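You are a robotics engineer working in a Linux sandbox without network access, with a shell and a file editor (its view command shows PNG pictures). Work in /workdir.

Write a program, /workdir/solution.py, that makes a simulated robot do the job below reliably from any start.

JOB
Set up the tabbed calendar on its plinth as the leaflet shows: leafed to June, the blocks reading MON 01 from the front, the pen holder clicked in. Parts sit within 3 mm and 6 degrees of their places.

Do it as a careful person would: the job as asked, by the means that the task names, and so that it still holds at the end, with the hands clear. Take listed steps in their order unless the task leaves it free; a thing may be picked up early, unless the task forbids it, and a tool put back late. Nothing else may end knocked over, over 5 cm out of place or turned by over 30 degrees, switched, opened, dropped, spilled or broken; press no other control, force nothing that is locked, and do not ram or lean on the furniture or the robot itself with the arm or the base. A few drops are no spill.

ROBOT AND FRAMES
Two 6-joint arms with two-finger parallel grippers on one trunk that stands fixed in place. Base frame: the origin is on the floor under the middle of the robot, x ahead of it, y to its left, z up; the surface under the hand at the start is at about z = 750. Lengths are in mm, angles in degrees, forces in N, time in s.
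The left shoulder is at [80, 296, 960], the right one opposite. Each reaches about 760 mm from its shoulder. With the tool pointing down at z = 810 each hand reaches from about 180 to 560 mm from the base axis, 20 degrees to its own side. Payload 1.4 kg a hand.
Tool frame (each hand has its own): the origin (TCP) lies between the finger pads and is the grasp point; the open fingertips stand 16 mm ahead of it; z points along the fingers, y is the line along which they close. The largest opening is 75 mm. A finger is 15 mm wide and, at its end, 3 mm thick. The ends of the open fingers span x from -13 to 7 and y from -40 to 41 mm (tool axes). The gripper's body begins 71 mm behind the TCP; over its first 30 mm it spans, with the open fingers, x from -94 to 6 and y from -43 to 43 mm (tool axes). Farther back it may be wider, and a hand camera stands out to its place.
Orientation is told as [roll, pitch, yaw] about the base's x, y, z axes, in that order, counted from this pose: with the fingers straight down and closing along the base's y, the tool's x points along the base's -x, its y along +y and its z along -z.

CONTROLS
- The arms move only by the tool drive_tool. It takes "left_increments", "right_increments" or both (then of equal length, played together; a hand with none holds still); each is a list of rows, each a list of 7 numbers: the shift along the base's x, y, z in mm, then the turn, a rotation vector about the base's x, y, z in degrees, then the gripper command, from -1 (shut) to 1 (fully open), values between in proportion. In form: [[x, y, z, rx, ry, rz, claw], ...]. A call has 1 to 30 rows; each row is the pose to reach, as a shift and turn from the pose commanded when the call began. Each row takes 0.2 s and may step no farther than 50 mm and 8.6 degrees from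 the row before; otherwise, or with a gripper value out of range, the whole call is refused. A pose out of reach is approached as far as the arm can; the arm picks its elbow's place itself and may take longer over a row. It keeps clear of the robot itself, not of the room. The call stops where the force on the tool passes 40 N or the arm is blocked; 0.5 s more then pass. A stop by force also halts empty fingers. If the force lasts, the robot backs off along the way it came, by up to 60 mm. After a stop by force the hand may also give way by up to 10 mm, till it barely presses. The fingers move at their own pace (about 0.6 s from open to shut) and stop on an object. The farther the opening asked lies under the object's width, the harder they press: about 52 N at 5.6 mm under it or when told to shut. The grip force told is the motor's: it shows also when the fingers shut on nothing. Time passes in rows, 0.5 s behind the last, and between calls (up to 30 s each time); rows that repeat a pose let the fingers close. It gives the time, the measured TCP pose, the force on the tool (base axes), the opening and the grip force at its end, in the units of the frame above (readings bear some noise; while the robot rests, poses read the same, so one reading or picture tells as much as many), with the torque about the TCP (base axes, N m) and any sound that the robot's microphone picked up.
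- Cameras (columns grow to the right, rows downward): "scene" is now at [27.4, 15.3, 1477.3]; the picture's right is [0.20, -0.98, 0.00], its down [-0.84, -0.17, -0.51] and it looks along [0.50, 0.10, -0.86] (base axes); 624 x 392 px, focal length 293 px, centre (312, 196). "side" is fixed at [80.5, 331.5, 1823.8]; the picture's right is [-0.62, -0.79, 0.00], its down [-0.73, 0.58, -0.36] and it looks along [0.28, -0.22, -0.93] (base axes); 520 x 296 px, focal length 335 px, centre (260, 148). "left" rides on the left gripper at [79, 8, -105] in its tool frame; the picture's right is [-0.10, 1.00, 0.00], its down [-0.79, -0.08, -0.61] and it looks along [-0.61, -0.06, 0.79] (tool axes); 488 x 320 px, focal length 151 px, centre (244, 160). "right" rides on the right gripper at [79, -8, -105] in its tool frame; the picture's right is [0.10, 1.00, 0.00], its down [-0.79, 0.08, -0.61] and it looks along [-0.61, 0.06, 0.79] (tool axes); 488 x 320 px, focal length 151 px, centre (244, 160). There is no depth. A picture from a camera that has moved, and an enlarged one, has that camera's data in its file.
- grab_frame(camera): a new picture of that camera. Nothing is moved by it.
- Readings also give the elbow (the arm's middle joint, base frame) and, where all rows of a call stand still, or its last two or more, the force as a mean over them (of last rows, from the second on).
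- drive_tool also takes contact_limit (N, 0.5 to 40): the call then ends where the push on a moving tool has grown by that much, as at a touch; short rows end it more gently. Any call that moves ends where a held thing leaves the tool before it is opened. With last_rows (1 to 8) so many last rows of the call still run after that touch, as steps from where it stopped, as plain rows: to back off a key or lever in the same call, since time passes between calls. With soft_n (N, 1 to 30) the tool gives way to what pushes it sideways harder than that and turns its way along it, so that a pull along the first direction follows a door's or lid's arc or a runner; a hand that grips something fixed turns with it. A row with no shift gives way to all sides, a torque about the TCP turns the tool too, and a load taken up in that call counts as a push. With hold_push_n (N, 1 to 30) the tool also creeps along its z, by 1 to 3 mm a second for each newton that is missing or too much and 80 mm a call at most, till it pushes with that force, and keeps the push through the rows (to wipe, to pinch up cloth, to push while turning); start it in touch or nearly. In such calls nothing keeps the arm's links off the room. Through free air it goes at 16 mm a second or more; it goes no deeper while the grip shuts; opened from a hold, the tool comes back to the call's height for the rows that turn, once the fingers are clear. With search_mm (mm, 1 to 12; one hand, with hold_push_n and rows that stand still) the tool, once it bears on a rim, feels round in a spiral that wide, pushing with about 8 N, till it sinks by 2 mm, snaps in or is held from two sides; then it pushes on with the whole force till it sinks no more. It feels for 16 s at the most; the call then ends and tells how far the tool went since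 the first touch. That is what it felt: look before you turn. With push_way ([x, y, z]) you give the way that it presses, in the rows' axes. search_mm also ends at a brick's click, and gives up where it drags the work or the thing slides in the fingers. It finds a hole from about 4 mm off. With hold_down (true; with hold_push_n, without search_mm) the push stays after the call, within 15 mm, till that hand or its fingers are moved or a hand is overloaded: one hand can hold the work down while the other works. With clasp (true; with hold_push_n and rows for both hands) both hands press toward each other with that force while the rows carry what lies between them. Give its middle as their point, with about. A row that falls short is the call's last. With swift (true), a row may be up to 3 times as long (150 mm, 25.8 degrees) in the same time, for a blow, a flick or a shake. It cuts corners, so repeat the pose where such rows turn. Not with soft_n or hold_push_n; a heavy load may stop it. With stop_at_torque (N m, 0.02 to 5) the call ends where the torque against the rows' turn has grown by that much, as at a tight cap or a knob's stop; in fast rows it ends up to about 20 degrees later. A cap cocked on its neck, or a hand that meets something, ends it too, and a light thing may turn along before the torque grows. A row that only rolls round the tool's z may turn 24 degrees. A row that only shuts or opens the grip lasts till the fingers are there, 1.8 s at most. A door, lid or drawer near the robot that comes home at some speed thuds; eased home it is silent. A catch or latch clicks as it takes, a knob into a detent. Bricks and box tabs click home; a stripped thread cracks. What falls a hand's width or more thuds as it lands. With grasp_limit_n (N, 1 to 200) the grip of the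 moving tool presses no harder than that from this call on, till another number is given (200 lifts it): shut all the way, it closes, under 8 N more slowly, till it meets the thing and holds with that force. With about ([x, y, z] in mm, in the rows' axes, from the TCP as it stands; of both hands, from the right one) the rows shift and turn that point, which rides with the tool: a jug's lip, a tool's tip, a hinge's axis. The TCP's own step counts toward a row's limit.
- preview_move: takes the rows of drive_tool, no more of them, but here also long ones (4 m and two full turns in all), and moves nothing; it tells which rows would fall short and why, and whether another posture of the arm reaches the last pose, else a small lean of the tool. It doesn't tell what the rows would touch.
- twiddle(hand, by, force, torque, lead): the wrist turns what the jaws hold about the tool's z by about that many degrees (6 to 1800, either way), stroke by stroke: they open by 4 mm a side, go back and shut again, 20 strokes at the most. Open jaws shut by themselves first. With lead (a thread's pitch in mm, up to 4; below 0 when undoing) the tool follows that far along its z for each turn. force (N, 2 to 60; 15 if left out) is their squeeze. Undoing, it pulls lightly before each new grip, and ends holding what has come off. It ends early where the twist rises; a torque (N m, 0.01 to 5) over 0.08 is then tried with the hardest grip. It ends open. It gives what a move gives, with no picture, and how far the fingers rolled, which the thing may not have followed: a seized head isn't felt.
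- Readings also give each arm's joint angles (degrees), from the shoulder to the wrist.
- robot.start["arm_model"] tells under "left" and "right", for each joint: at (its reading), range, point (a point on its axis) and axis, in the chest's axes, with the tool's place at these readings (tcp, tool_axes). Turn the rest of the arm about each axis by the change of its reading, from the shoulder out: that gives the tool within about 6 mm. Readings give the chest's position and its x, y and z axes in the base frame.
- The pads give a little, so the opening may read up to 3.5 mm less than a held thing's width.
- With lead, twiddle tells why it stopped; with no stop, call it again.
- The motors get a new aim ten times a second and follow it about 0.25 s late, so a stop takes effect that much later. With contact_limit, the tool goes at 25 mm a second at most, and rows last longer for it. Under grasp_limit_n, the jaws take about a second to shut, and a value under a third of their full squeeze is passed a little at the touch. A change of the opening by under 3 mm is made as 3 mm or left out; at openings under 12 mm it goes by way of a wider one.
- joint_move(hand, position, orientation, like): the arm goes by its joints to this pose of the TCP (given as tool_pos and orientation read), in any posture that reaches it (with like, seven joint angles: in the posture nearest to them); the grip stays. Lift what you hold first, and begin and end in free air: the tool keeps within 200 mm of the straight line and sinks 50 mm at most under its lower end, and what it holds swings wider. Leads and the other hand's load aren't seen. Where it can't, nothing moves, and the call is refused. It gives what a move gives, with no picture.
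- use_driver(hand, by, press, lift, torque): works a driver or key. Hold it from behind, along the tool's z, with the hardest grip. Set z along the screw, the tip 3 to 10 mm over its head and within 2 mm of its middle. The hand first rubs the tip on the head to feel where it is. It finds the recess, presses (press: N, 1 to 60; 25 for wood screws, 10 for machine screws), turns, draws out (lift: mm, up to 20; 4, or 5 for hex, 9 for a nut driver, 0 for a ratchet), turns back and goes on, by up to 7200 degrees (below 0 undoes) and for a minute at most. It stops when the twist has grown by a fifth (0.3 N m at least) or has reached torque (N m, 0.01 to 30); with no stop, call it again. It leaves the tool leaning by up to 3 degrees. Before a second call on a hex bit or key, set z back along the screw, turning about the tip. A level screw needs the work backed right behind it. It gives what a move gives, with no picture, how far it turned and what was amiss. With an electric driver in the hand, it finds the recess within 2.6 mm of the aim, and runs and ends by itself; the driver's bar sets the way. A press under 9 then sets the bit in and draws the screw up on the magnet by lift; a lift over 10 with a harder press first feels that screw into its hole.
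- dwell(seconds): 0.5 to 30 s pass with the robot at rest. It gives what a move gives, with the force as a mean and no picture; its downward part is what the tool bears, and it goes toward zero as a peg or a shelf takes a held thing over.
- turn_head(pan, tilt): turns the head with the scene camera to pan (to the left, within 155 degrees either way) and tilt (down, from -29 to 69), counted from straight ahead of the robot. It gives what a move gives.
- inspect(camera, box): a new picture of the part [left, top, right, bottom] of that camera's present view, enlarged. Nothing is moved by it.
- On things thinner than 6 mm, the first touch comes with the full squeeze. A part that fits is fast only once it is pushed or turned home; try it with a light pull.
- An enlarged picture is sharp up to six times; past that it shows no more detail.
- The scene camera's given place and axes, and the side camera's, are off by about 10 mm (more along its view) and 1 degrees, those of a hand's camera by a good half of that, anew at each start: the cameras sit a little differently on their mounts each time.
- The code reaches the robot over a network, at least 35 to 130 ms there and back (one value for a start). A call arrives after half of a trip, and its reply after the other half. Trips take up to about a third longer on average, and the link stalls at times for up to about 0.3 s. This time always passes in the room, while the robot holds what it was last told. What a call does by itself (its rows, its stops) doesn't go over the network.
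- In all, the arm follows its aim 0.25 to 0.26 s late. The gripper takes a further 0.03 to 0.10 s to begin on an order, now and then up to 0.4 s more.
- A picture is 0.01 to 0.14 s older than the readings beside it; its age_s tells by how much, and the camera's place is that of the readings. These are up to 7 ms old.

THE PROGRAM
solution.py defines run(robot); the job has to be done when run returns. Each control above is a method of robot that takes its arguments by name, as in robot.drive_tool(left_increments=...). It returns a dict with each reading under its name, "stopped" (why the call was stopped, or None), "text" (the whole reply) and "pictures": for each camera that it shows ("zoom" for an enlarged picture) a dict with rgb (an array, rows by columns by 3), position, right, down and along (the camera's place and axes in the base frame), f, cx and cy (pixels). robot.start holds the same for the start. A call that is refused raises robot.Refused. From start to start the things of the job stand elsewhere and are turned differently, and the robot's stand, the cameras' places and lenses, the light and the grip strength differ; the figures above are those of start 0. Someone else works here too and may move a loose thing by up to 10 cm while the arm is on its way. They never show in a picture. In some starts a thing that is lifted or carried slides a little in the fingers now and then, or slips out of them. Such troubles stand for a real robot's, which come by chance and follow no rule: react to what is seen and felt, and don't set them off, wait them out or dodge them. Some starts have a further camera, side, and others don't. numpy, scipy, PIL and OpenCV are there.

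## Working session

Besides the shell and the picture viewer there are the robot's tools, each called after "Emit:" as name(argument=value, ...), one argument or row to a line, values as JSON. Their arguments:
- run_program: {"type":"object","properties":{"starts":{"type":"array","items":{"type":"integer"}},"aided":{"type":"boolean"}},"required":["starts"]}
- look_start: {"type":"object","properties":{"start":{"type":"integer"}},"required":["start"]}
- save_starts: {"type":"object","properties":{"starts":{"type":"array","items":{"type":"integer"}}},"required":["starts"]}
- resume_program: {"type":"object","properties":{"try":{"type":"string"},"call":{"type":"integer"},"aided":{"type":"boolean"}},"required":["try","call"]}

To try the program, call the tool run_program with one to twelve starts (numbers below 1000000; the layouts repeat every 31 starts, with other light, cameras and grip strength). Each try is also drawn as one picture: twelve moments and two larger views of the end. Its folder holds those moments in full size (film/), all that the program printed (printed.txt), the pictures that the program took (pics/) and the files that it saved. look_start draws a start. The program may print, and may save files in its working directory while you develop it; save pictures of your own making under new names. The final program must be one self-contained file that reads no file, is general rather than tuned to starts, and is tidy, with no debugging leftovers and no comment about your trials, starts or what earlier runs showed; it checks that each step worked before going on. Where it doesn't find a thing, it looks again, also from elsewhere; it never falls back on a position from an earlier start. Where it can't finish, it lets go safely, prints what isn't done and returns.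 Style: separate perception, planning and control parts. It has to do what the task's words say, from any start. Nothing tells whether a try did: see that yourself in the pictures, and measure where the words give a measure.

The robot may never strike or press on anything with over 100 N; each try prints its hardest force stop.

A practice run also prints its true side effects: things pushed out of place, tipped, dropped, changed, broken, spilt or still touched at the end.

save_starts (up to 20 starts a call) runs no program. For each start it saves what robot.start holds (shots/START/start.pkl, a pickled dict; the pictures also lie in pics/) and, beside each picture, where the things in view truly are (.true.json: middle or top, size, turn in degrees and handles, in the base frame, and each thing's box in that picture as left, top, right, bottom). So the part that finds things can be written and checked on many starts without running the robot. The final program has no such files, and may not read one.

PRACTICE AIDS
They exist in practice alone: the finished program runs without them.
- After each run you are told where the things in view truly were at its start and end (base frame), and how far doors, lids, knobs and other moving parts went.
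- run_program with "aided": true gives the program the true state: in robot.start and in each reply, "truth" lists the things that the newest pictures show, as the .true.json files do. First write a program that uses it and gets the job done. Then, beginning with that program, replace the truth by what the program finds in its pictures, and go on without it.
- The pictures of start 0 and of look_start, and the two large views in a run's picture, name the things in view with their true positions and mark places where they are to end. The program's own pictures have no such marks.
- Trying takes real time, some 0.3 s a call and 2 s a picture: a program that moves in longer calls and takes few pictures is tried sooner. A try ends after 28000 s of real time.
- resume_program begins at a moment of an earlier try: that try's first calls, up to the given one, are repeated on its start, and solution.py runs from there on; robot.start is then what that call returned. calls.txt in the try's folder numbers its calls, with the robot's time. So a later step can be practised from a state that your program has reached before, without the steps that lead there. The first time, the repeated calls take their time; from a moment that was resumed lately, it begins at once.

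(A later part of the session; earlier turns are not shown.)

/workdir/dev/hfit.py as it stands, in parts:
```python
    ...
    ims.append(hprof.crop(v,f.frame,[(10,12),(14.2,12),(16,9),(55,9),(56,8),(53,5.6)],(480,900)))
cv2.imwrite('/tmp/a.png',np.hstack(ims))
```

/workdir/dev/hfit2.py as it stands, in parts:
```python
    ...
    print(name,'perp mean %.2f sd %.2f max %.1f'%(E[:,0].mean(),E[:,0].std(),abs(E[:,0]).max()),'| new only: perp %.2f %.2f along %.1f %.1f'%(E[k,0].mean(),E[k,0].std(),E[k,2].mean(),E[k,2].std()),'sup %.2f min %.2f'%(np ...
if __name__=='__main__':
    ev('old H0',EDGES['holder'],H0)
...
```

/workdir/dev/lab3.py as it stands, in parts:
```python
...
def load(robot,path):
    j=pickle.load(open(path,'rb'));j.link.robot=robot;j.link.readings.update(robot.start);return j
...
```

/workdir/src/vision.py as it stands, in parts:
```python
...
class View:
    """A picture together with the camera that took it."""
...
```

Emit:
resume_program(
  try="054_start7",
  call=173,
  aided=true,
)

```text
start 7: the program ran to its end; ended at 399 s after 140 calls; force stops 0; side effects: none; picture: runs/055_start7/film.png
truly, at the start (base frame, mm): calendar plinth middle [459.0, 45.0, 764.0], turned -90.0 degrees; date cube middle [275.0, 0.0, 770.0], turned 40.0 degrees; tabbed calendar middle [428.0, 382.0, 794.0], turned -90.0 degrees; weekday block middle [354.0, -212.0, 770.0], turned 173.0 degrees; date cube middle [295.0, -82.0, 770.0], turned 81.0 degrees; desk pen middle [529.0, -248.0, 827.0], turned -90.0 degrees; pen holder middle [530.0, -190.0, 807.0], turned -90.0 degrees; pen middle [440.0, -560.0, 755.0], turned -10.0 degrees; pen middle [400.0, -605.0, 755.0], turned 5.0 degrees; desk pad middle [431.0, 82.0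, 752.0], turned -90.0 degrees; highlighter middle [420.0, -655.0, 759.0], turned -4.0 degrees; back board middle [417.0, 382.0, 792.0], turned to -0.0 degrees (shut 0.0, open 28.0); tabbed january leaf middle [437.0, 380.0, 798.0], turned to -0.0 degrees (shut 0.0, open 329.0); tabbed march leaf middle [437.0, 380.0, 798.0], turned to -0.0 degrees (shut 0.0, open 329.0); tabbed may leaf middle [437.0, 380.0, 797.0], turned to -0.0 degrees (shut 0.0, open 329.0); tabbed july leaf middle [438.0, 380.0, 797.0], turned to -0.0 degrees (shut 0.0, open 329.0)
truly, at the end (base frame, mm): calendar plinth middle [459.0, 45.0, 764.0], turned -90.0 degrees; date cube middle [300.0, -10.0, 770.0], turned 16.0 degrees; tabbed calendar middle [470.0, 62.0, 855.0], turned -91.0 degrees; weekday block middle [323.0, -75.0, 770.0], turned -137.0 degrees; date cube middle [318.0, -137.0, 770.0], turned 21.0 degrees; desk pen middle [500.0, -129.0, 760.0], turned 95.0 degrees; pen holder middle [410.0, -153.0, 766.0], turned 142.0 degrees; drilled block middle [525.0, -219.0, 772.0], turned -89.0 degrees; back board middle [511.0, 62.0, 843.0], turned to 28.0 degrees (shut 0.0, open 28.0); tabbed january leaf middle [507.0, 60.0, 864.0], turned to 329.2 degrees (shut 0.0, open 329.0); tabbed march leaf middle [507.0, 60.0, 864.0], turned to 329.2 degrees (shut 0.0, open 329.0); tabbed may leaf middle [508.0, 60.0, 865.0], turned to 329.2 degrees (shut 0.0, open 329.0); tabbed november leaf middle [471.0, 61.0, 865.0], turned to -0.0 degrees (shut 0.0, open 329.0); tabbed september leaf middle [471.0, 61.0, 865.0], turned to -0.0 degrees (shut 0.0, open 329.0); tabbed july leaf middle [470.0, 61.0, 865.0], turned to -0.0 degrees (shut 0.0, open 329.0); tabbed february leaf middle [507.0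, 64.0, 864.0], turned to 329.2 degrees (shut 0.0, open 329.0)
truly, parts that move: back board turns from 0 (shut) to 28 (open) degrees: -0 at the start, -0 to 28 on the way, 28 at the end; tabbed january leaf turns from 0 (shut) to 329 (open) degrees: -0 at the start, -0 to 329.9 on the way, 329.2 at the end; tabbed march leaf turns from 0 (shut) to 329 (open) degrees: -0 at the start, -0 to 329.5 on the way, 329.2 at the end; tabbed may leaf turns from 0 (shut) to 329 (open) degrees: -0 at the start, -0 to 329.2 on the way, 329.2 at the end; tabbed july leaf turns from 0 (shut) to 329 (open) degrees: -0 at the start, -0 to -0 on the way, -0 at the end; tabbed february leaf turns from 0 (shut) to 329 (open) degrees: -0 at the start, -0 to 329.9 on the way, 329.2 at the end; tabbed april leaf turns from 0 (shut) to 329 (open) degrees: -0 at the start, -0 to 329.4 on the way, 329.2 at the end; tabbed june leaf turns from 0 (shut) to 329 (open) degrees: -0 at the start, -0 to -0 on the way, -0 at the end
```

Emit:
resume_program(
  try="054_start10",
  call=176,
  aided=true,
)

```text
start 10: the program ran to its end; ended at 401 s after 131 calls; force stops 0; side effects: none; picture: runs/056_start10/film.png
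truly, at the start (base frame, mm): calendar plinth middle [466.0, 62.0, 764.0], turned -90.0 degrees; date cube middle [303.0, -261.0, 770.0], turned -145.0 degrees; tabbed calendar middle [433.0, 400.0, 794.0], turned -90.0 degrees; weekday block middle [378.0, -217.0, 770.0], turned -101.0 degrees; date cube middle [401.0, -339.0, 769.0], turned -60.0 degrees; desk pen middle [537.0, -230.0, 827.0], turned -90.0 degrees; pen holder middle [538.0, -172.0, 807.0], turned -90.0 degrees; back board middle [422.0, 400.0, 792.0], turned to -0.0 degrees (shut 0.0, open 28.0); tabbed february leaf middle [442.0, 402.0, 798.0], turned to -0.0 degrees (shut 0.0, open 329.0); tabbed april leaf middle [443.0, 402.0, 798.0], turned to -0.0 degrees (shut 0.0, open 329.0); tabbed january leaf middle [442.0, 398.0, 798.0], turned to -0.0 degrees (shut 0.0, open 329.0); tabbed june leaf middle [443.0, 402.0, 797.0], turned to -0.0 degrees (shut 0.0, open 329.0); tabbed march leaf middle [443.0, 398.0, 798.0], turned to -0.0 degrees (shut 0.0, open 329.0); tabbed august leaf middle [443.0, 402.0, 797.0], turned to -0.0 degrees (shut 0.0, open 329.0); tabbed may leaf middle [443.0, 398.0, 797.0], turned to -0.0 degrees (shut 0.0, open 329.0); tabbed october leaf middle [444.0, 402.0, 796.0], turned to -0.0 degrees (shut 0.0, open 329.0)
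truly, at the end (base frame, mm): calendar plinth middle [466.0, 62.0, 764.0], turned -90.0 degrees; date cube middle [351.0, 23.0, 770.0], turned -101.0 degrees; tabbed calendar middle [477.0, 79.0, 855.0], turned -90.0 degrees; weekday block middle [420.0, -24.0, 788.0], turned -94.0 degrees; date cube middle [402.0, -313.0, 770.0], turned -47.0 degrees; desk pen middle [548.0, -195.0, 827.0], turned -71.0 degrees; pen holder middle [427.0, -138.0, 766.0], turned 18.0 degrees; drilled block middle [544.0, -173.0, 772.0], turned -82.0 degrees; tabbed may leaf middle [515.0, 77.0, 865.0], turned to 329.2 degrees (shut 0.0, open 329.0); tabbed march leaf middle [514.0, 77.0, 864.0], turned to 329.2 degrees (shut 0.0, open 329.0); tabbed january leaf middle [514.0, 77.0, 864.0], turned to 329.2 degrees (shut 0.0, open 329.0); tabbed april leaf middle [515.0, 81.0, 864.0], turned to 329.2 degrees (shut 0.0, open 329.0); tabbed february leaf middle [514.0, 81.0, 864.0], turned to 329.2 degrees (shut 0.0, open 329.0); back board middle [518.0, 79.0, 843.0], turned to 28.0 degrees (shut 0.0, open 28.0); tabbed november leaf middle [478.0, 77.0, 865.0], turned to -0.0 degrees (shut 0.0, open 329.0); tabbed september leaf middle [478.0, 77.0, 865.0], turned to -0.0 degrees (shut 0.0, open 329.0)
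truly, parts that move: back board turns from 0 (shut) to 28 (open) degrees: -0 at the start, -0 to 28 on the way, 28 at the end; tabbed february leaf turns from 0 (shut) to 329 (open) degrees: -0 at the start, -0 to 329.2 on the way, 329.2 at the end; tabbed april leaf turns from 0 (shut) to 329 (open) degrees: -0 at the start, -0 to 329.2 on the way, 329.2 at the end; tabbed january leaf turns from 0 (shut) to 329 (open) degrees: -0 at the start, -0 to 329.2 on the way, 329.2 at the end; tabbed june leaf turns from 0 (shut) to 329 (open) degrees: -0 at the start, -0 to -0 on the way, -0 at the end; tabbed march leaf turns from 0 (shut) to 329 (open) degrees: -0 at the start, -0 to 329.2 on the way, 329.2 at the end; tabbed august leaf turns from 0 (shut) to 329 (open) degrees: -0 at the start, -0 to -0 on the way, -0 at the end; tabbed may leaf turns from 0 (shut) to 329 (open) degrees: -0 at the start, -0 to 329.2 on the way, 329.2 at the end
```

Emit:
resume_program(
  try="054_start13",
  call=165,
  aided=true,
)

```text
start 13: the program ran to its end; ended at 370 s after 118 calls; force stops 0; side effects: set pen on the floor; picture: runs/057_start13/film.png
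truly, at the start (base frame, mm): calendar plinth middle [416.0, -88.0, 764.0], turned -90.0 degrees; date cube middle [418.0, -419.0, 770.0], turned 125.0 degrees; tabbed calendar middle [383.0, 250.0, 794.0], turned -90.0 degrees; weekday block middle [350.0, -368.0, 770.0], turned -169.0 degrees; date cube middle [479.0, -478.0, 770.0], turned 166.0 degrees; desk pen middle [487.0, -380.0, 827.0], turned -90.0 degrees; pen holder middle [488.0, -322.0, 807.0], turned -90.0 degrees; desk pad middle [388.0, -50.0, 752.0], turned -90.0 degrees; back board middle [372.0, 250.0, 792.0], turned to -0.0 degrees (shut 0.0, open 28.0); tabbed january leaf middle [392.0, 248.0, 798.0], turned to -0.0 degrees (shut 0.0, open 329.0); tabbed march leaf middle [393.0, 248.0, 798.0], turned to -0.0 degrees (shut 0.0, open 329.0); tabbed may leaf middle [393.0, 248.0, 797.0], turned to -0.0 degrees (shut 0.0, open 329.0); tabbed july leaf middle [393.0, 248.0, 797.0], turned to -0.0 degrees (shut 0.0, open 329.0); tabbed september leaf middle [394.0, 248.0, 796.0], turned to -0.0 degrees (shut 0.0, open 329.0); tabbed november leaf middle [394.0, 248.0, 796.0], turned to -0.0 degrees (shut 0.0, open 329.0); tabbed february leaf middle [392.0, 252.0, 798.0], turned to -0.0 degrees (shut 0.0, open 329.0)
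truly, at the end (base frame, mm): calendar plinth middle [416.0, -88.0, 764.0], turned -90.0 degrees; date cube middle [381.0, -230.0, 788.0], turned -149.0 degrees; tabbed calendar middle [427.0, -69.0, 855.0], turned -90.0 degrees; weekday block middle [379.0, -294.0, 770.0], turned -154.0 degrees; date cube middle [348.0, -121.0, 788.0], turned -93.0 degrees; desk pen middle [108.0, -273.0, 5.0], turned 71.0 degrees; pen holder middle [488.0, -322.0, 807.0], turned -91.0 degrees; memo block middle [396.0, 254.0, 773.0], turned -96.0 degrees; drilled block middle [487.0, -350.0, 772.0], turned -91.0 degrees; pen middle [390.0, -710.0, 755.0], turned -10.0 degrees; pen middle [350.0, -755.0, 755.0], turned 5.0 degrees; highlighter middle [370.0, -805.0, 759.0], turned -4.0 degrees
truly, parts that move: back board turns from 0 (shut) to 28 (open) degrees: -0 at the start, -0 to 28 on the way, 28 at the end; tabbed january leaf turns from 0 (shut) to 329 (open) degrees: -0 at the start, -0 to 330.1 on the way, 329.2 at the end; tabbed march leaf turns from 0 (shut) to 329 (open) degrees: -0 at the start, -0 to 329.5 on the way, 329.2 at the end; tabbed may leaf turns from 0 (shut) to 329 (open) degrees: -0 at the start, -0 to 329.2 on the way, 329.2 at the end; tabbed july leaf turns from 0 (shut) to 329 (open) degrees: -0 at the start, -0 to -0 on the way, -0 at the end; tabbed september leaf turns from 0 (shut) to 329 (open) degrees: -0 at the start, -0 to -0 on the way, -0 at the end; tabbed november leaf turns from 0 (shut) to 329 (open) degrees: -0 at the start, -0 to -0 on the way, -0 at the end; tabbed february leaf turns from 0 (shut) to 329 (open) degrees: -0 at the start, -0 to 330.1 on the way, 329.2 at the end
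```

Emit:
resume_program(
  try="054_start14",
  call=225,
  aided=true,
)

```text
start 14: the program ran to its end; ended at 472 s after 145 calls; force stops 0; side effects: none; picture: runs/058_start14/film.png
truly, at the start (base frame, mm): calendar plinth middle [512.0, 116.0, 764.0], turned -90.0 degrees; date cube middle [352.0, 155.0, 770.0], turned 13.0 degrees; tabbed calendar middle [482.0, 454.0, 794.0], turned -90.0 degrees; weekday block middle [412.0, -156.0, 770.0], turned -82.0 degrees; date cube middle [362.0, -175.0, 770.0], turned 99.0 degrees; desk pen middle [581.0, -177.0, 827.0], turned -90.0 degrees; pen holder middle [582.0, -119.0, 807.0], turned -90.0 degrees; desk pad middle [484.0, 154.0, 752.0], turned -90.0 degrees; pen middle [450.0, -555.0, 755.0], turned 5.0 degrees; pen middle [490.0, -510.0, 755.0], turned -10.0 degrees; highlighter middle [470.0, -605.0, 759.0], turned -4.0 degrees; back board middle [471.0, 454.0, 792.0], turned to -0.0 degrees (shut 0.0, open 28.0); tabbed january leaf middle [491.0, 452.0, 798.0], turned to -0.0 degrees (shut 0.0, open 329.0); tabbed march leaf middle [491.0, 452.0, 798.0], turned to -0.0 degrees (shut 0.0, open 329.0); tabbed may leaf middle [492.0, 452.0, 797.0], turned to -0.0 degrees (shut 0.0, open 329.0); tabbed february leaf middle [491.0, 455.0, 798.0], turned to -0.0 degrees (shut 0.0, open 329.0)
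truly, at the end (base frame, mm): calendar plinth middle [512.0, 116.0, 764.0], turned -90.0 degrees; date cube middle [384.0, 169.0, 770.0], turned 5.0 degrees; tabbed calendar middle [525.0, 133.0, 855.0], turned -90.0 degrees; weekday block middle [458.0, 195.0, 786.0], turned -94.0 degrees; date cube middle [358.0, -179.0, 770.0], turned 71.0 degrees; desk pen middle [489.0, -92.0, 768.0], turned 32.0 degrees; pen holder middle [535.0, -78.0, 766.0], turned -146.0 degrees; drilled block middle [580.0, -151.0, 772.0], turned -91.0 degrees; tabbed july leaf middle [525.0, 131.0, 865.0], turned to -0.0 degrees (shut 0.0, open 329.0); tabbed september leaf middle [526.0, 131.0, 865.0], turned to -0.0 degrees (shut 0.0, open 329.0); tabbed november leaf middle [526.0, 131.0, 866.0], turned to -0.0 degrees (shut 0.0, open 329.0); tabbed june leaf middle [525.0, 135.0, 865.0], turned to -0.0 degrees (shut 0.0, open 329.0); tabbed august leaf middle [525.0, 135.0, 865.0], turned to -0.0 degrees (shut 0.0, open 329.0); tabbed october leaf middle [526.0, 135.0, 865.0], turned to -0.0 degrees (shut 0.0, open 329.0); tabbed december leaf middle [526.0, 135.0, 865.0], turned to -0.0 degrees (shut 0.0, open 329.0); tabbed january leaf middle [562.0, 131.0, 864.0], turned to 329.4 degrees (shut 0.0, open 329.0)
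truly, parts that move: back board turns from 0 (shut) to 28 (open) degrees: -0 at the start, -0 to 28 on the way, 27.7 at the end; tabbed january leaf turns from 0 (shut) to 329 (open) degrees: -0 at the start, -0 to 329.9 on the way, 329.4 at the end; tabbed march leaf turns from 0 (shut) to 329 (open) degrees: -0 at the start, -0 to 329.5 on the way, 329.4 at the end; tabbed may leaf turns from 0 (shut) to 329 (open) degrees: -0 at the start, -0 to 329.5 on the way, 329.4 at the end; tabbed february leaf turns from 0 (shut) to 329 (open) degrees: -0 at the start, -0 to 329.7 on the way, 329.4 at the end; tabbed april leaf turns from 0 (shut) to 329 (open) degrees: -0 at the start, -0 to 329.5 on the way, 329.4 at the end; tabbed june leaf turns from 0 (shut) to 329 (open) degrees: -0 at the start, -0 to -0 on the way, -0 at the end; tabbed august leaf turns from 0 (shut) to 329 (open) degrees: -0 at the start, -0 to -0 on the way, -0 at the end
```

Emit:
resume_program(
  try="054_start16",
  call=196,
  aided=true,
)

```text
start 16: the program ran to its end; ended at 424 s after 134 calls; force stops 0; side effects: none; picture: runs/059_start16/film.png
truly, at the start (base frame, mm): calendar plinth middle [427.0, 100.0, 764.0], turned -89.0 degrees; date cube middle [299.0, 111.0, 770.0], turned -149.0 degrees; tabbed calendar middle [383.0, 400.0, 794.0], turned -90.0 degrees; weekday block middle [337.0, -224.0, 770.0], turned -5.0 degrees; date cube middle [409.0, -206.0, 770.0], turned 158.0 degrees; desk pen middle [487.0, -230.0, 827.0], turned -90.0 degrees; pen holder middle [488.0, -172.0, 807.0], turned -90.0 degrees; desk pad middle [388.0, 100.0, 752.0], turned -90.0 degrees; tabbed january leaf middle [392.0, 398.0, 798.0], turned to -0.0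 degrees (shut 0.0, open 329.0); tabbed march leaf middle [393.0, 398.0, 798.0], turned to -0.0 degrees (shut 0.0, open 329.0); tabbed may leaf middle [393.0, 398.0, 797.0], turned to -0.0 degrees (shut 0.0, open 329.0); tabbed july leaf middle [393.0, 398.0, 797.0], turned to -0.0 degrees (shut 0.0, open 329.0); back board middle [372.0, 400.0, 792.0], turned to -0.0 degrees (shut 0.0, open 28.0); tabbed september leaf middle [394.0, 398.0, 796.0], turned to -0.0 degrees (shut 0.0, open 329.0); tabbed november leaf middle [394.0, 398.0, 796.0], turned to -0.0 degrees (shut 0.0, open 329.0); tabbed february leaf middle [392.0, 402.0, 798.0], turned to -0.0 degrees (shut 0.0, open 329.0)
truly, at the end (base frame, mm): calendar plinth middle [427.0, 100.0, 764.0], turned -89.0 degrees; date cube middle [305.0, 128.0, 770.0], turned -104.0 degrees; tabbed calendar middle [439.0, 117.0, 855.0], turned -90.0 degrees; weekday block middle [342.0, -236.0, 770.0], turned -11.0 degrees; date cube middle [400.0, -146.0, 770.0], turned 177.0 degrees; desk pen middle [418.0, -37.0, 778.0], turned 10.0 degrees; pen holder middle [364.0, -24.0, 783.0], turned -135.0 degrees; tabbed july leaf middle [439.0, 115.0, 865.0], turned to -0.0 degrees (shut 0.0, open 329.0); tabbed september leaf middle [440.0, 115.0, 865.0], turned to -0.0 degrees (shut 0.0, open 329.0); tabbed november leaf middle [440.0, 115.0, 866.0], turned to -0.0 degrees (shut 0.0, open 329.0); tabbed june leaf middle [439.0, 119.0, 865.0], turned to -0.0 degrees (shut 0.0, open 329.0); tabbed august leaf middle [439.0, 119.0, 865.0], turned to -0.0 degrees (shut 0.0, open 329.0); tabbed october leaf middle [440.0, 119.0, 865.0], turned to -0.0 degrees (shut 0.0, open 329.0); tabbed december leaf middle [440.0, 119.0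, 865.0], turned to -0.0 degrees (shut 0.0, open 329.0); tabbed january leaf middle [476.0, 115.0, 864.0], turned to 329.3 degrees (shut 0.0, open 329.0); tabbed march leaf middle [476.0, 115.0, 864.0], turned to 329.3 degrees (shut 0.0, open 329.0)
truly, parts that move: tabbed january leaf turns from 0 (shut) to 329 (open) degrees: -0 at the start, -0 to 329.9 on the way, 329.3 at the end; tabbed march leaf turns from 0 (shut) to 329 (open) degrees: -0 at the start, -0 to 329.3 on the way, 329.3 at the end; tabbed may leaf turns from 0 (shut) to 329 (open) degrees: -0 at the start, -0 to 329.3 on the way, 329.3 at the end; tabbed july leaf turns from 0 (shut) to 329 (open) degrees: -0 at the start, -0 to -0 on the way, -0 at the end; back board turns from 0 (shut) to 28 (open) degrees: -0 at the start, -0 to 28 on the way, 27.9 at the end; tabbed september leaf turns from 0 (shut) to 329 (open) degrees: -0 at the start, -0 to -0 on the way, -0 at the end; tabbed november leaf turns from 0 (shut) to 329 (open) degrees: -0 at the start, -0 to -0 on the way, -0 at the end; tabbed february leaf turns from 0 (shut) to 329 (open) degrees: -0 at the start, -0 to 329.9 on the way, 329.3 at the end
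```

Emit:
resume_program(
  try="054_start4",
  call=196,
  aided=true,
)

```text
start 4: the program ran to its end; ended at 426 s after 136 calls; force stops 0; side effects: none; picture: runs/060_start4/film.png
truly, at the start (base frame, mm): calendar plinth middle [464.0, -58.0, 764.0], turned -89.0 degrees; date cube middle [351.0, -436.0, 770.0], turned -138.0 degrees; tabbed calendar middle [427.0, 279.0, 794.0], turned -89.0 degrees; weekday block middle [403.0, -339.0, 770.0], turned -92.0 degrees; date cube middle [293.0, -216.0, 770.0], turned -32.0 degrees; desk pen middle [539.0, -350.0, 827.0], turned -89.0 degrees; pen holder middle [539.0, -292.0, 807.0], turned -89.0 degrees; back board middle [415.0, 279.0, 792.0], turned to -0.0 degrees (shut 0.0, open 28.0); tabbed january leaf middle [436.0, 277.0, 798.0], turned to -0.0 degrees (shut 0.0, open 329.0); tabbed march leaf middle [436.0, 277.0, 798.0], turned to -0.0 degrees (shut 0.0, open 329.0); tabbed may leaf middle [436.0, 277.0, 797.0], turned to -0.0 degrees (shut 0.0, open 329.0); tabbed july leaf middle [437.0, 277.0, 797.0], turned to -0.0 degrees (shut 0.0, open 329.0); tabbed september leaf middle [437.0, 277.0, 796.0], turned to -0.0 degrees (shut 0.0, open 329.0); tabbed november leaf middle [437.0, 277.0, 796.0], turned to -0.0 degrees (shut 0.0, open 329.0); tabbed february leaf middle [435.0, 281.0, 798.0], turned to -0.0 degrees (shut 0.0, open 329.0); tabbed april leaf middle [436.0, 281.0, 798.0], turned to -0.0 degrees (shut 0.0, open 329.0)
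truly, at the end (base frame, mm): calendar plinth middle [464.0, -58.0, 764.0], turned -89.0 degrees; date cube middle [374.0, -377.0, 770.0], turned -177.0 degrees; tabbed calendar middle [475.0, -41.0, 855.0], turned -90.0 degrees; weekday block middle [391.0, -309.0, 770.0], turned -93.0 degrees; date cube middle [347.0, -136.0, 770.0], turned -76.0 degrees; desk pen middle [404.0, -142.0, 778.0], turned 18.0 degrees; pen holder middle [476.0, -271.0, 783.0], turned 180.0 degrees; tabbed july leaf middle [475.0, -43.0, 865.0], turned to -0.0 degrees (shut 0.0, open 329.0); tabbed september leaf middle [476.0, -43.0, 865.0], turned to -0.0 degrees (shut 0.0, open 329.0); tabbed november leaf middle [476.0, -43.0, 865.0], turned to -0.0 degrees (shut 0.0, open 329.0); tabbed june leaf middle [475.0, -39.0, 865.0], turned to -0.0 degrees (shut 0.0, open 329.0); tabbed august leaf middle [475.0, -39.0, 865.0], turned to -0.0 degrees (shut 0.0, open 329.0); tabbed october leaf middle [476.0, -39.0, 865.0], turned to -0.0 degrees (shut 0.0, open 329.0); tabbed december leaf middle [476.0, -39.0, 865.0], turned to -0.0 degrees (shut 0.0, open 329.0); tabbed january leaf middle [512.0, -43.0, 864.0], turned to 329.2 degrees (shut 0.0, open 329.0); tabbed march leaf middle [512.0, -43.0, 864.0], turned to 329.2 degrees (shut 0.0, open 329.0)
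truly, parts that move: back board turns from 0 (shut) to 28 (open) degrees: -0 at the start, -0 to 28 on the way, 28 at the end; tabbed january leaf turns from 0 (shut) to 329 (open) degrees: -0 at the start, -0 to 330 on the way, 329.2 at the end; tabbed march leaf turns from 0 (shut) to 329 (open) degrees: -0 at the start, -0 to 329.5 on the way, 329.2 at the end; tabbed may leaf turns from 0 (shut) to 329 (open) degrees: -0 at the start, -0 to 329.2 on the way, 329.2 at the end; tabbed july leaf turns from 0 (shut) to 329 (open) degrees: -0 at the start, -0 to -0 on the way, -0 at the end; tabbed september leaf turns from 0 (shut) to 329 (open) degrees: -0 at the start, -0 to -0 on the way, -0 at the end; tabbed november leaf turns from 0 (shut) to 329 (open) degrees: -0 at the start, -0 to -0 on the way, -0 at the end; tabbed february leaf turns from 0 (shut) to 329 (open) degrees: -0 at the start, -0 to 330 on the way, 329.2 at the end
```

```bash
cd /workdir && ls runs | tail -8 && cat > dev/dropview.py <<'EOF'
from lab3 import *
import glob
def V(d): v=View(d,d['camera']);v.free=d['free'].copy();return v
def samples(pat='*'):
    return [(p[5:].replace('/drop_',' ')[:-4],pickle.load(open(p,'rb'))) for p in sorted(glob.glob(f'runs/*/drop_{pat}.pkl'))]
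def tile(ims,cols,size):
    ims=[cv2.resize(i,size,interpolation=cv2.INTER_AREA) for i in ims];ims+=[ims[0]*0]*(-len(ims)%cols)
    cv2.imwrite('/tmp/a.png',np.vstack([np.hstack(ims[k:k+cols]) for k in range(0,len(ims),cols)]))
if __name__=='__main__':
    ims=[]
    for n,d in samples():
        t=d['truth'];print(n,t['centre'],t.get('yaw'),t.get('tilt'),d['near'] is not None)
        im=np.ascontiguousarray(d['zoom']['rgb'][:,:,::-1]);cv2.putText(im,n[4:],(5,35),0,1.2,(0,255,255),2);ims.append(im)
    tile(ims,5,(360,226))
EOF
./py dev/dropview.py
```

```text
054_start4
054_start7
055_start7
056_start10
057_start13
058_start14
059_start16
060_start4
055_start7 holder [410.0, -153.0, 766.0] 142.0 94 True
055_start7 pen [500.0, -129.0, 760.0] 95.0 90 True
055_start7 red [318.0, -137.0, 770.0] 21.0 0 True
055_start7 weekday [322.0, -75.0, 770.0] -138.0 90 True
055_start7 white [300.0, -10.0, 770.0] 16.0 0 True
056_start10 holder [427.0, -138.0, 766.0] 18.0 93 True
056_start10 pen [539.0, -225.0, 827.0] -79.0 7 True
056_start10 red [402.0, -313.0, 770.0] -47.0 0 True
056_start10 weekday [420.0, -24.0, 788.0] -94.0 0 True
056_start10 white [351.0, 23.0, 770.0] -101.0 180 True
057_start13 holder [488.0, -322.0, 807.0] -90.0 0 True
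057_start13 pen [108.0, -273.0, 5.0] 71.0 90 False
057_start13 red [348.0, -121.0, 788.0] -93.0 0 True
057_start13 weekday [379.0, -294.0, 770.0] -154.0 90 True
057_start13 white [381.0, -230.0, 788.0] -149.0 0 True
058_start14 holder [535.0, -78.0, 766.0] -146.0 94 True
058_start14 pen [489.0, -92.0, 768.0] 32.0 81 True
058_start14 red [358.0, -179.0, 770.0] 71.0 0 True
058_start14 weekday [458.0, 195.0, 786.0] -94.0 75 True
058_start14 white [384.0, 169.0, 770.0] 4.0 90 True
059_start16 holder [394.0, -46.0, 801.0] -79.0 0 True
059_start16 pen [418.0, -37.0, 778.0] 10.0 90 True
059_start16 red [400.0, -146.0, 770.0] 177.0 0 True
059_start16 weekday [342.0, -236.0, 770.0] -11.0 0 True
059_start16 white [305.0, 128.0, 770.0] -104.0 90 True
060_start4 holder [476.0, -271.0, 783.0] 180.0 0 True
060_start4 pen [404.0, -142.0, 778.0] 18.0 90 True
060_start4 red [347.0, -136.0, 770.0] -76.0 90 True
060_start4 weekday [391.0, -309.0, 770.0] -93.0 0 True
060_start4 white [374.0, -377.0, 770.0] -178.0 90 True
```

View /tmp/a.png

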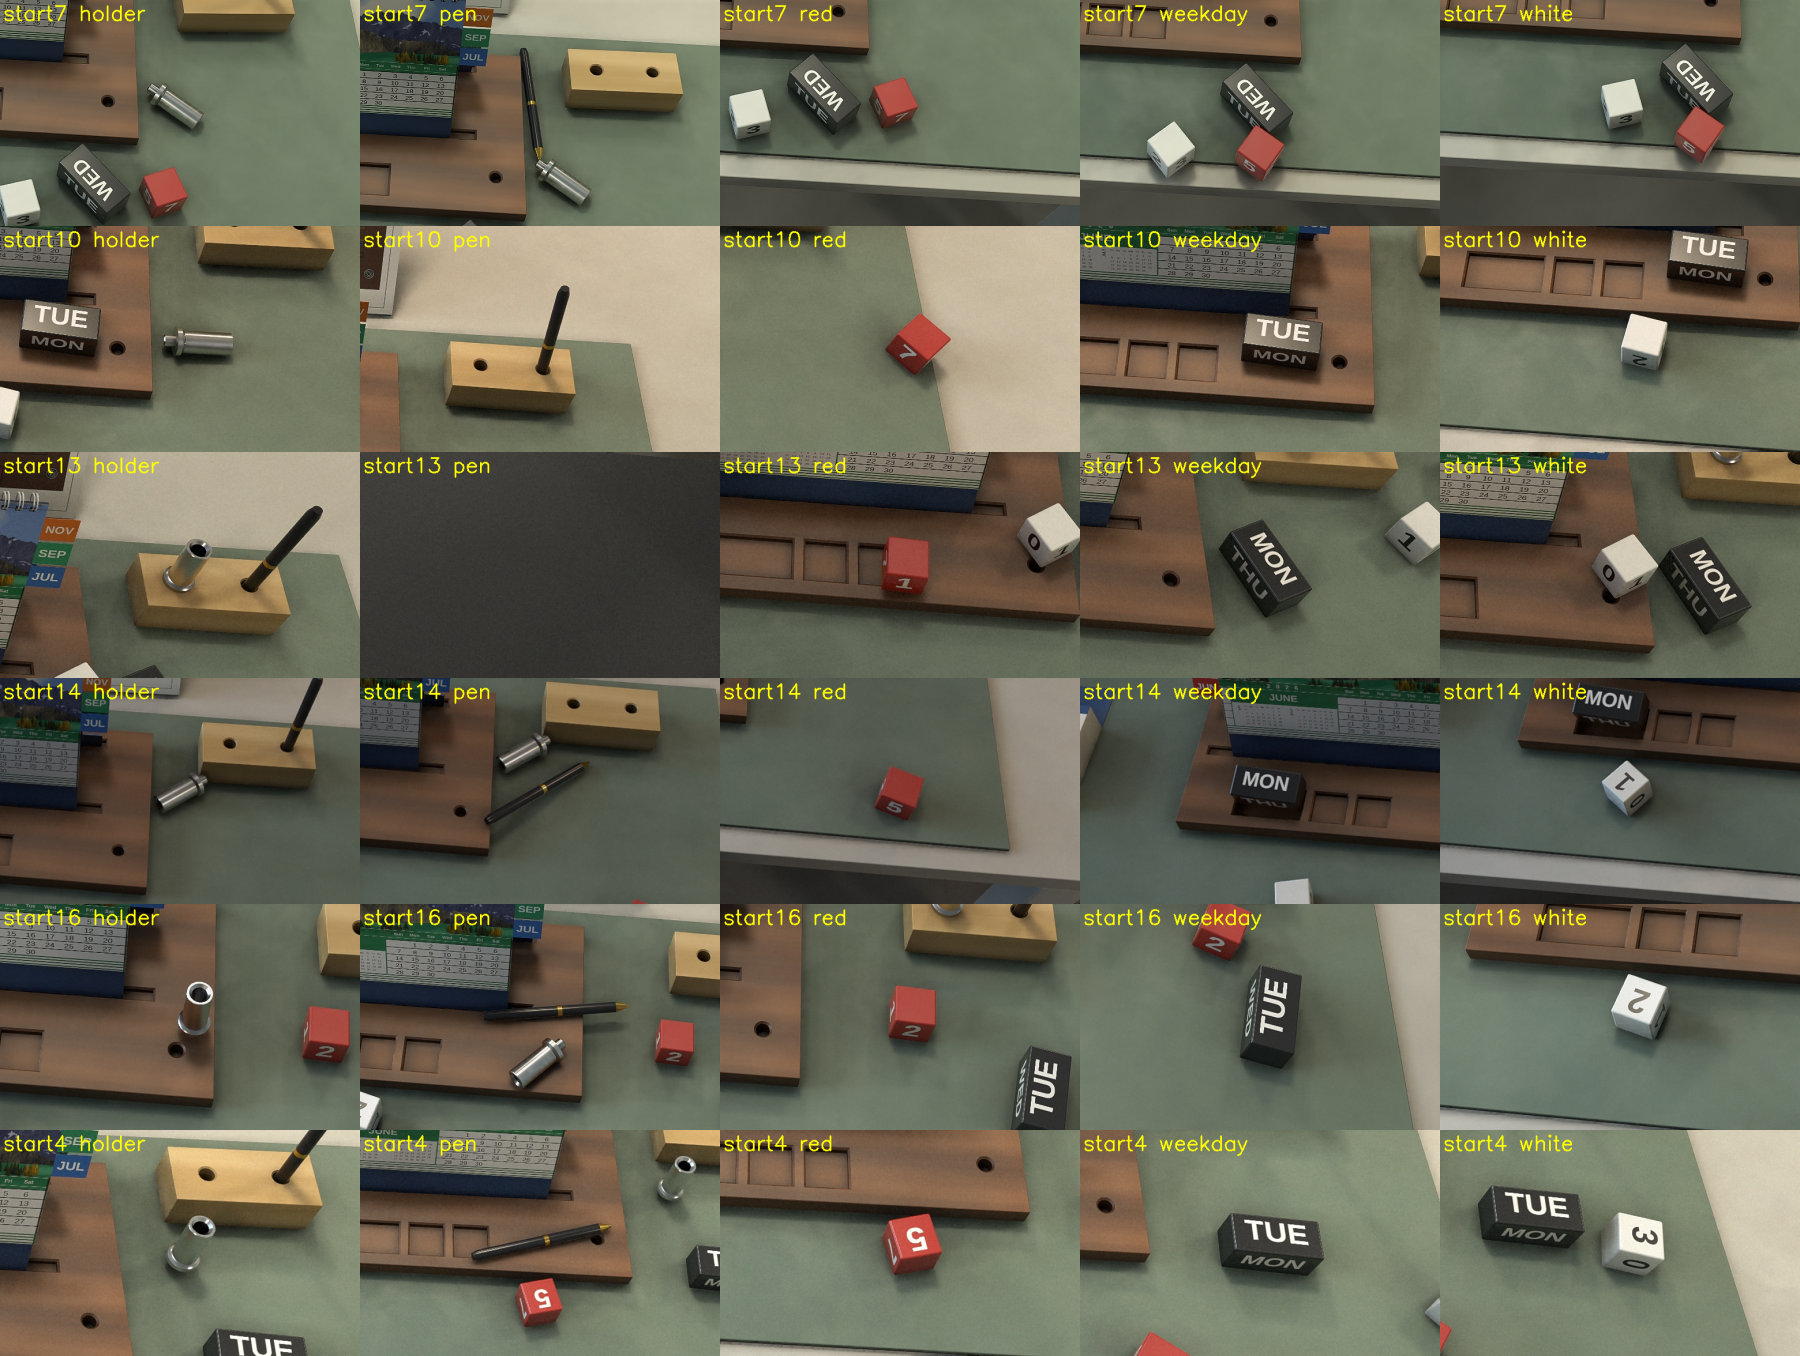

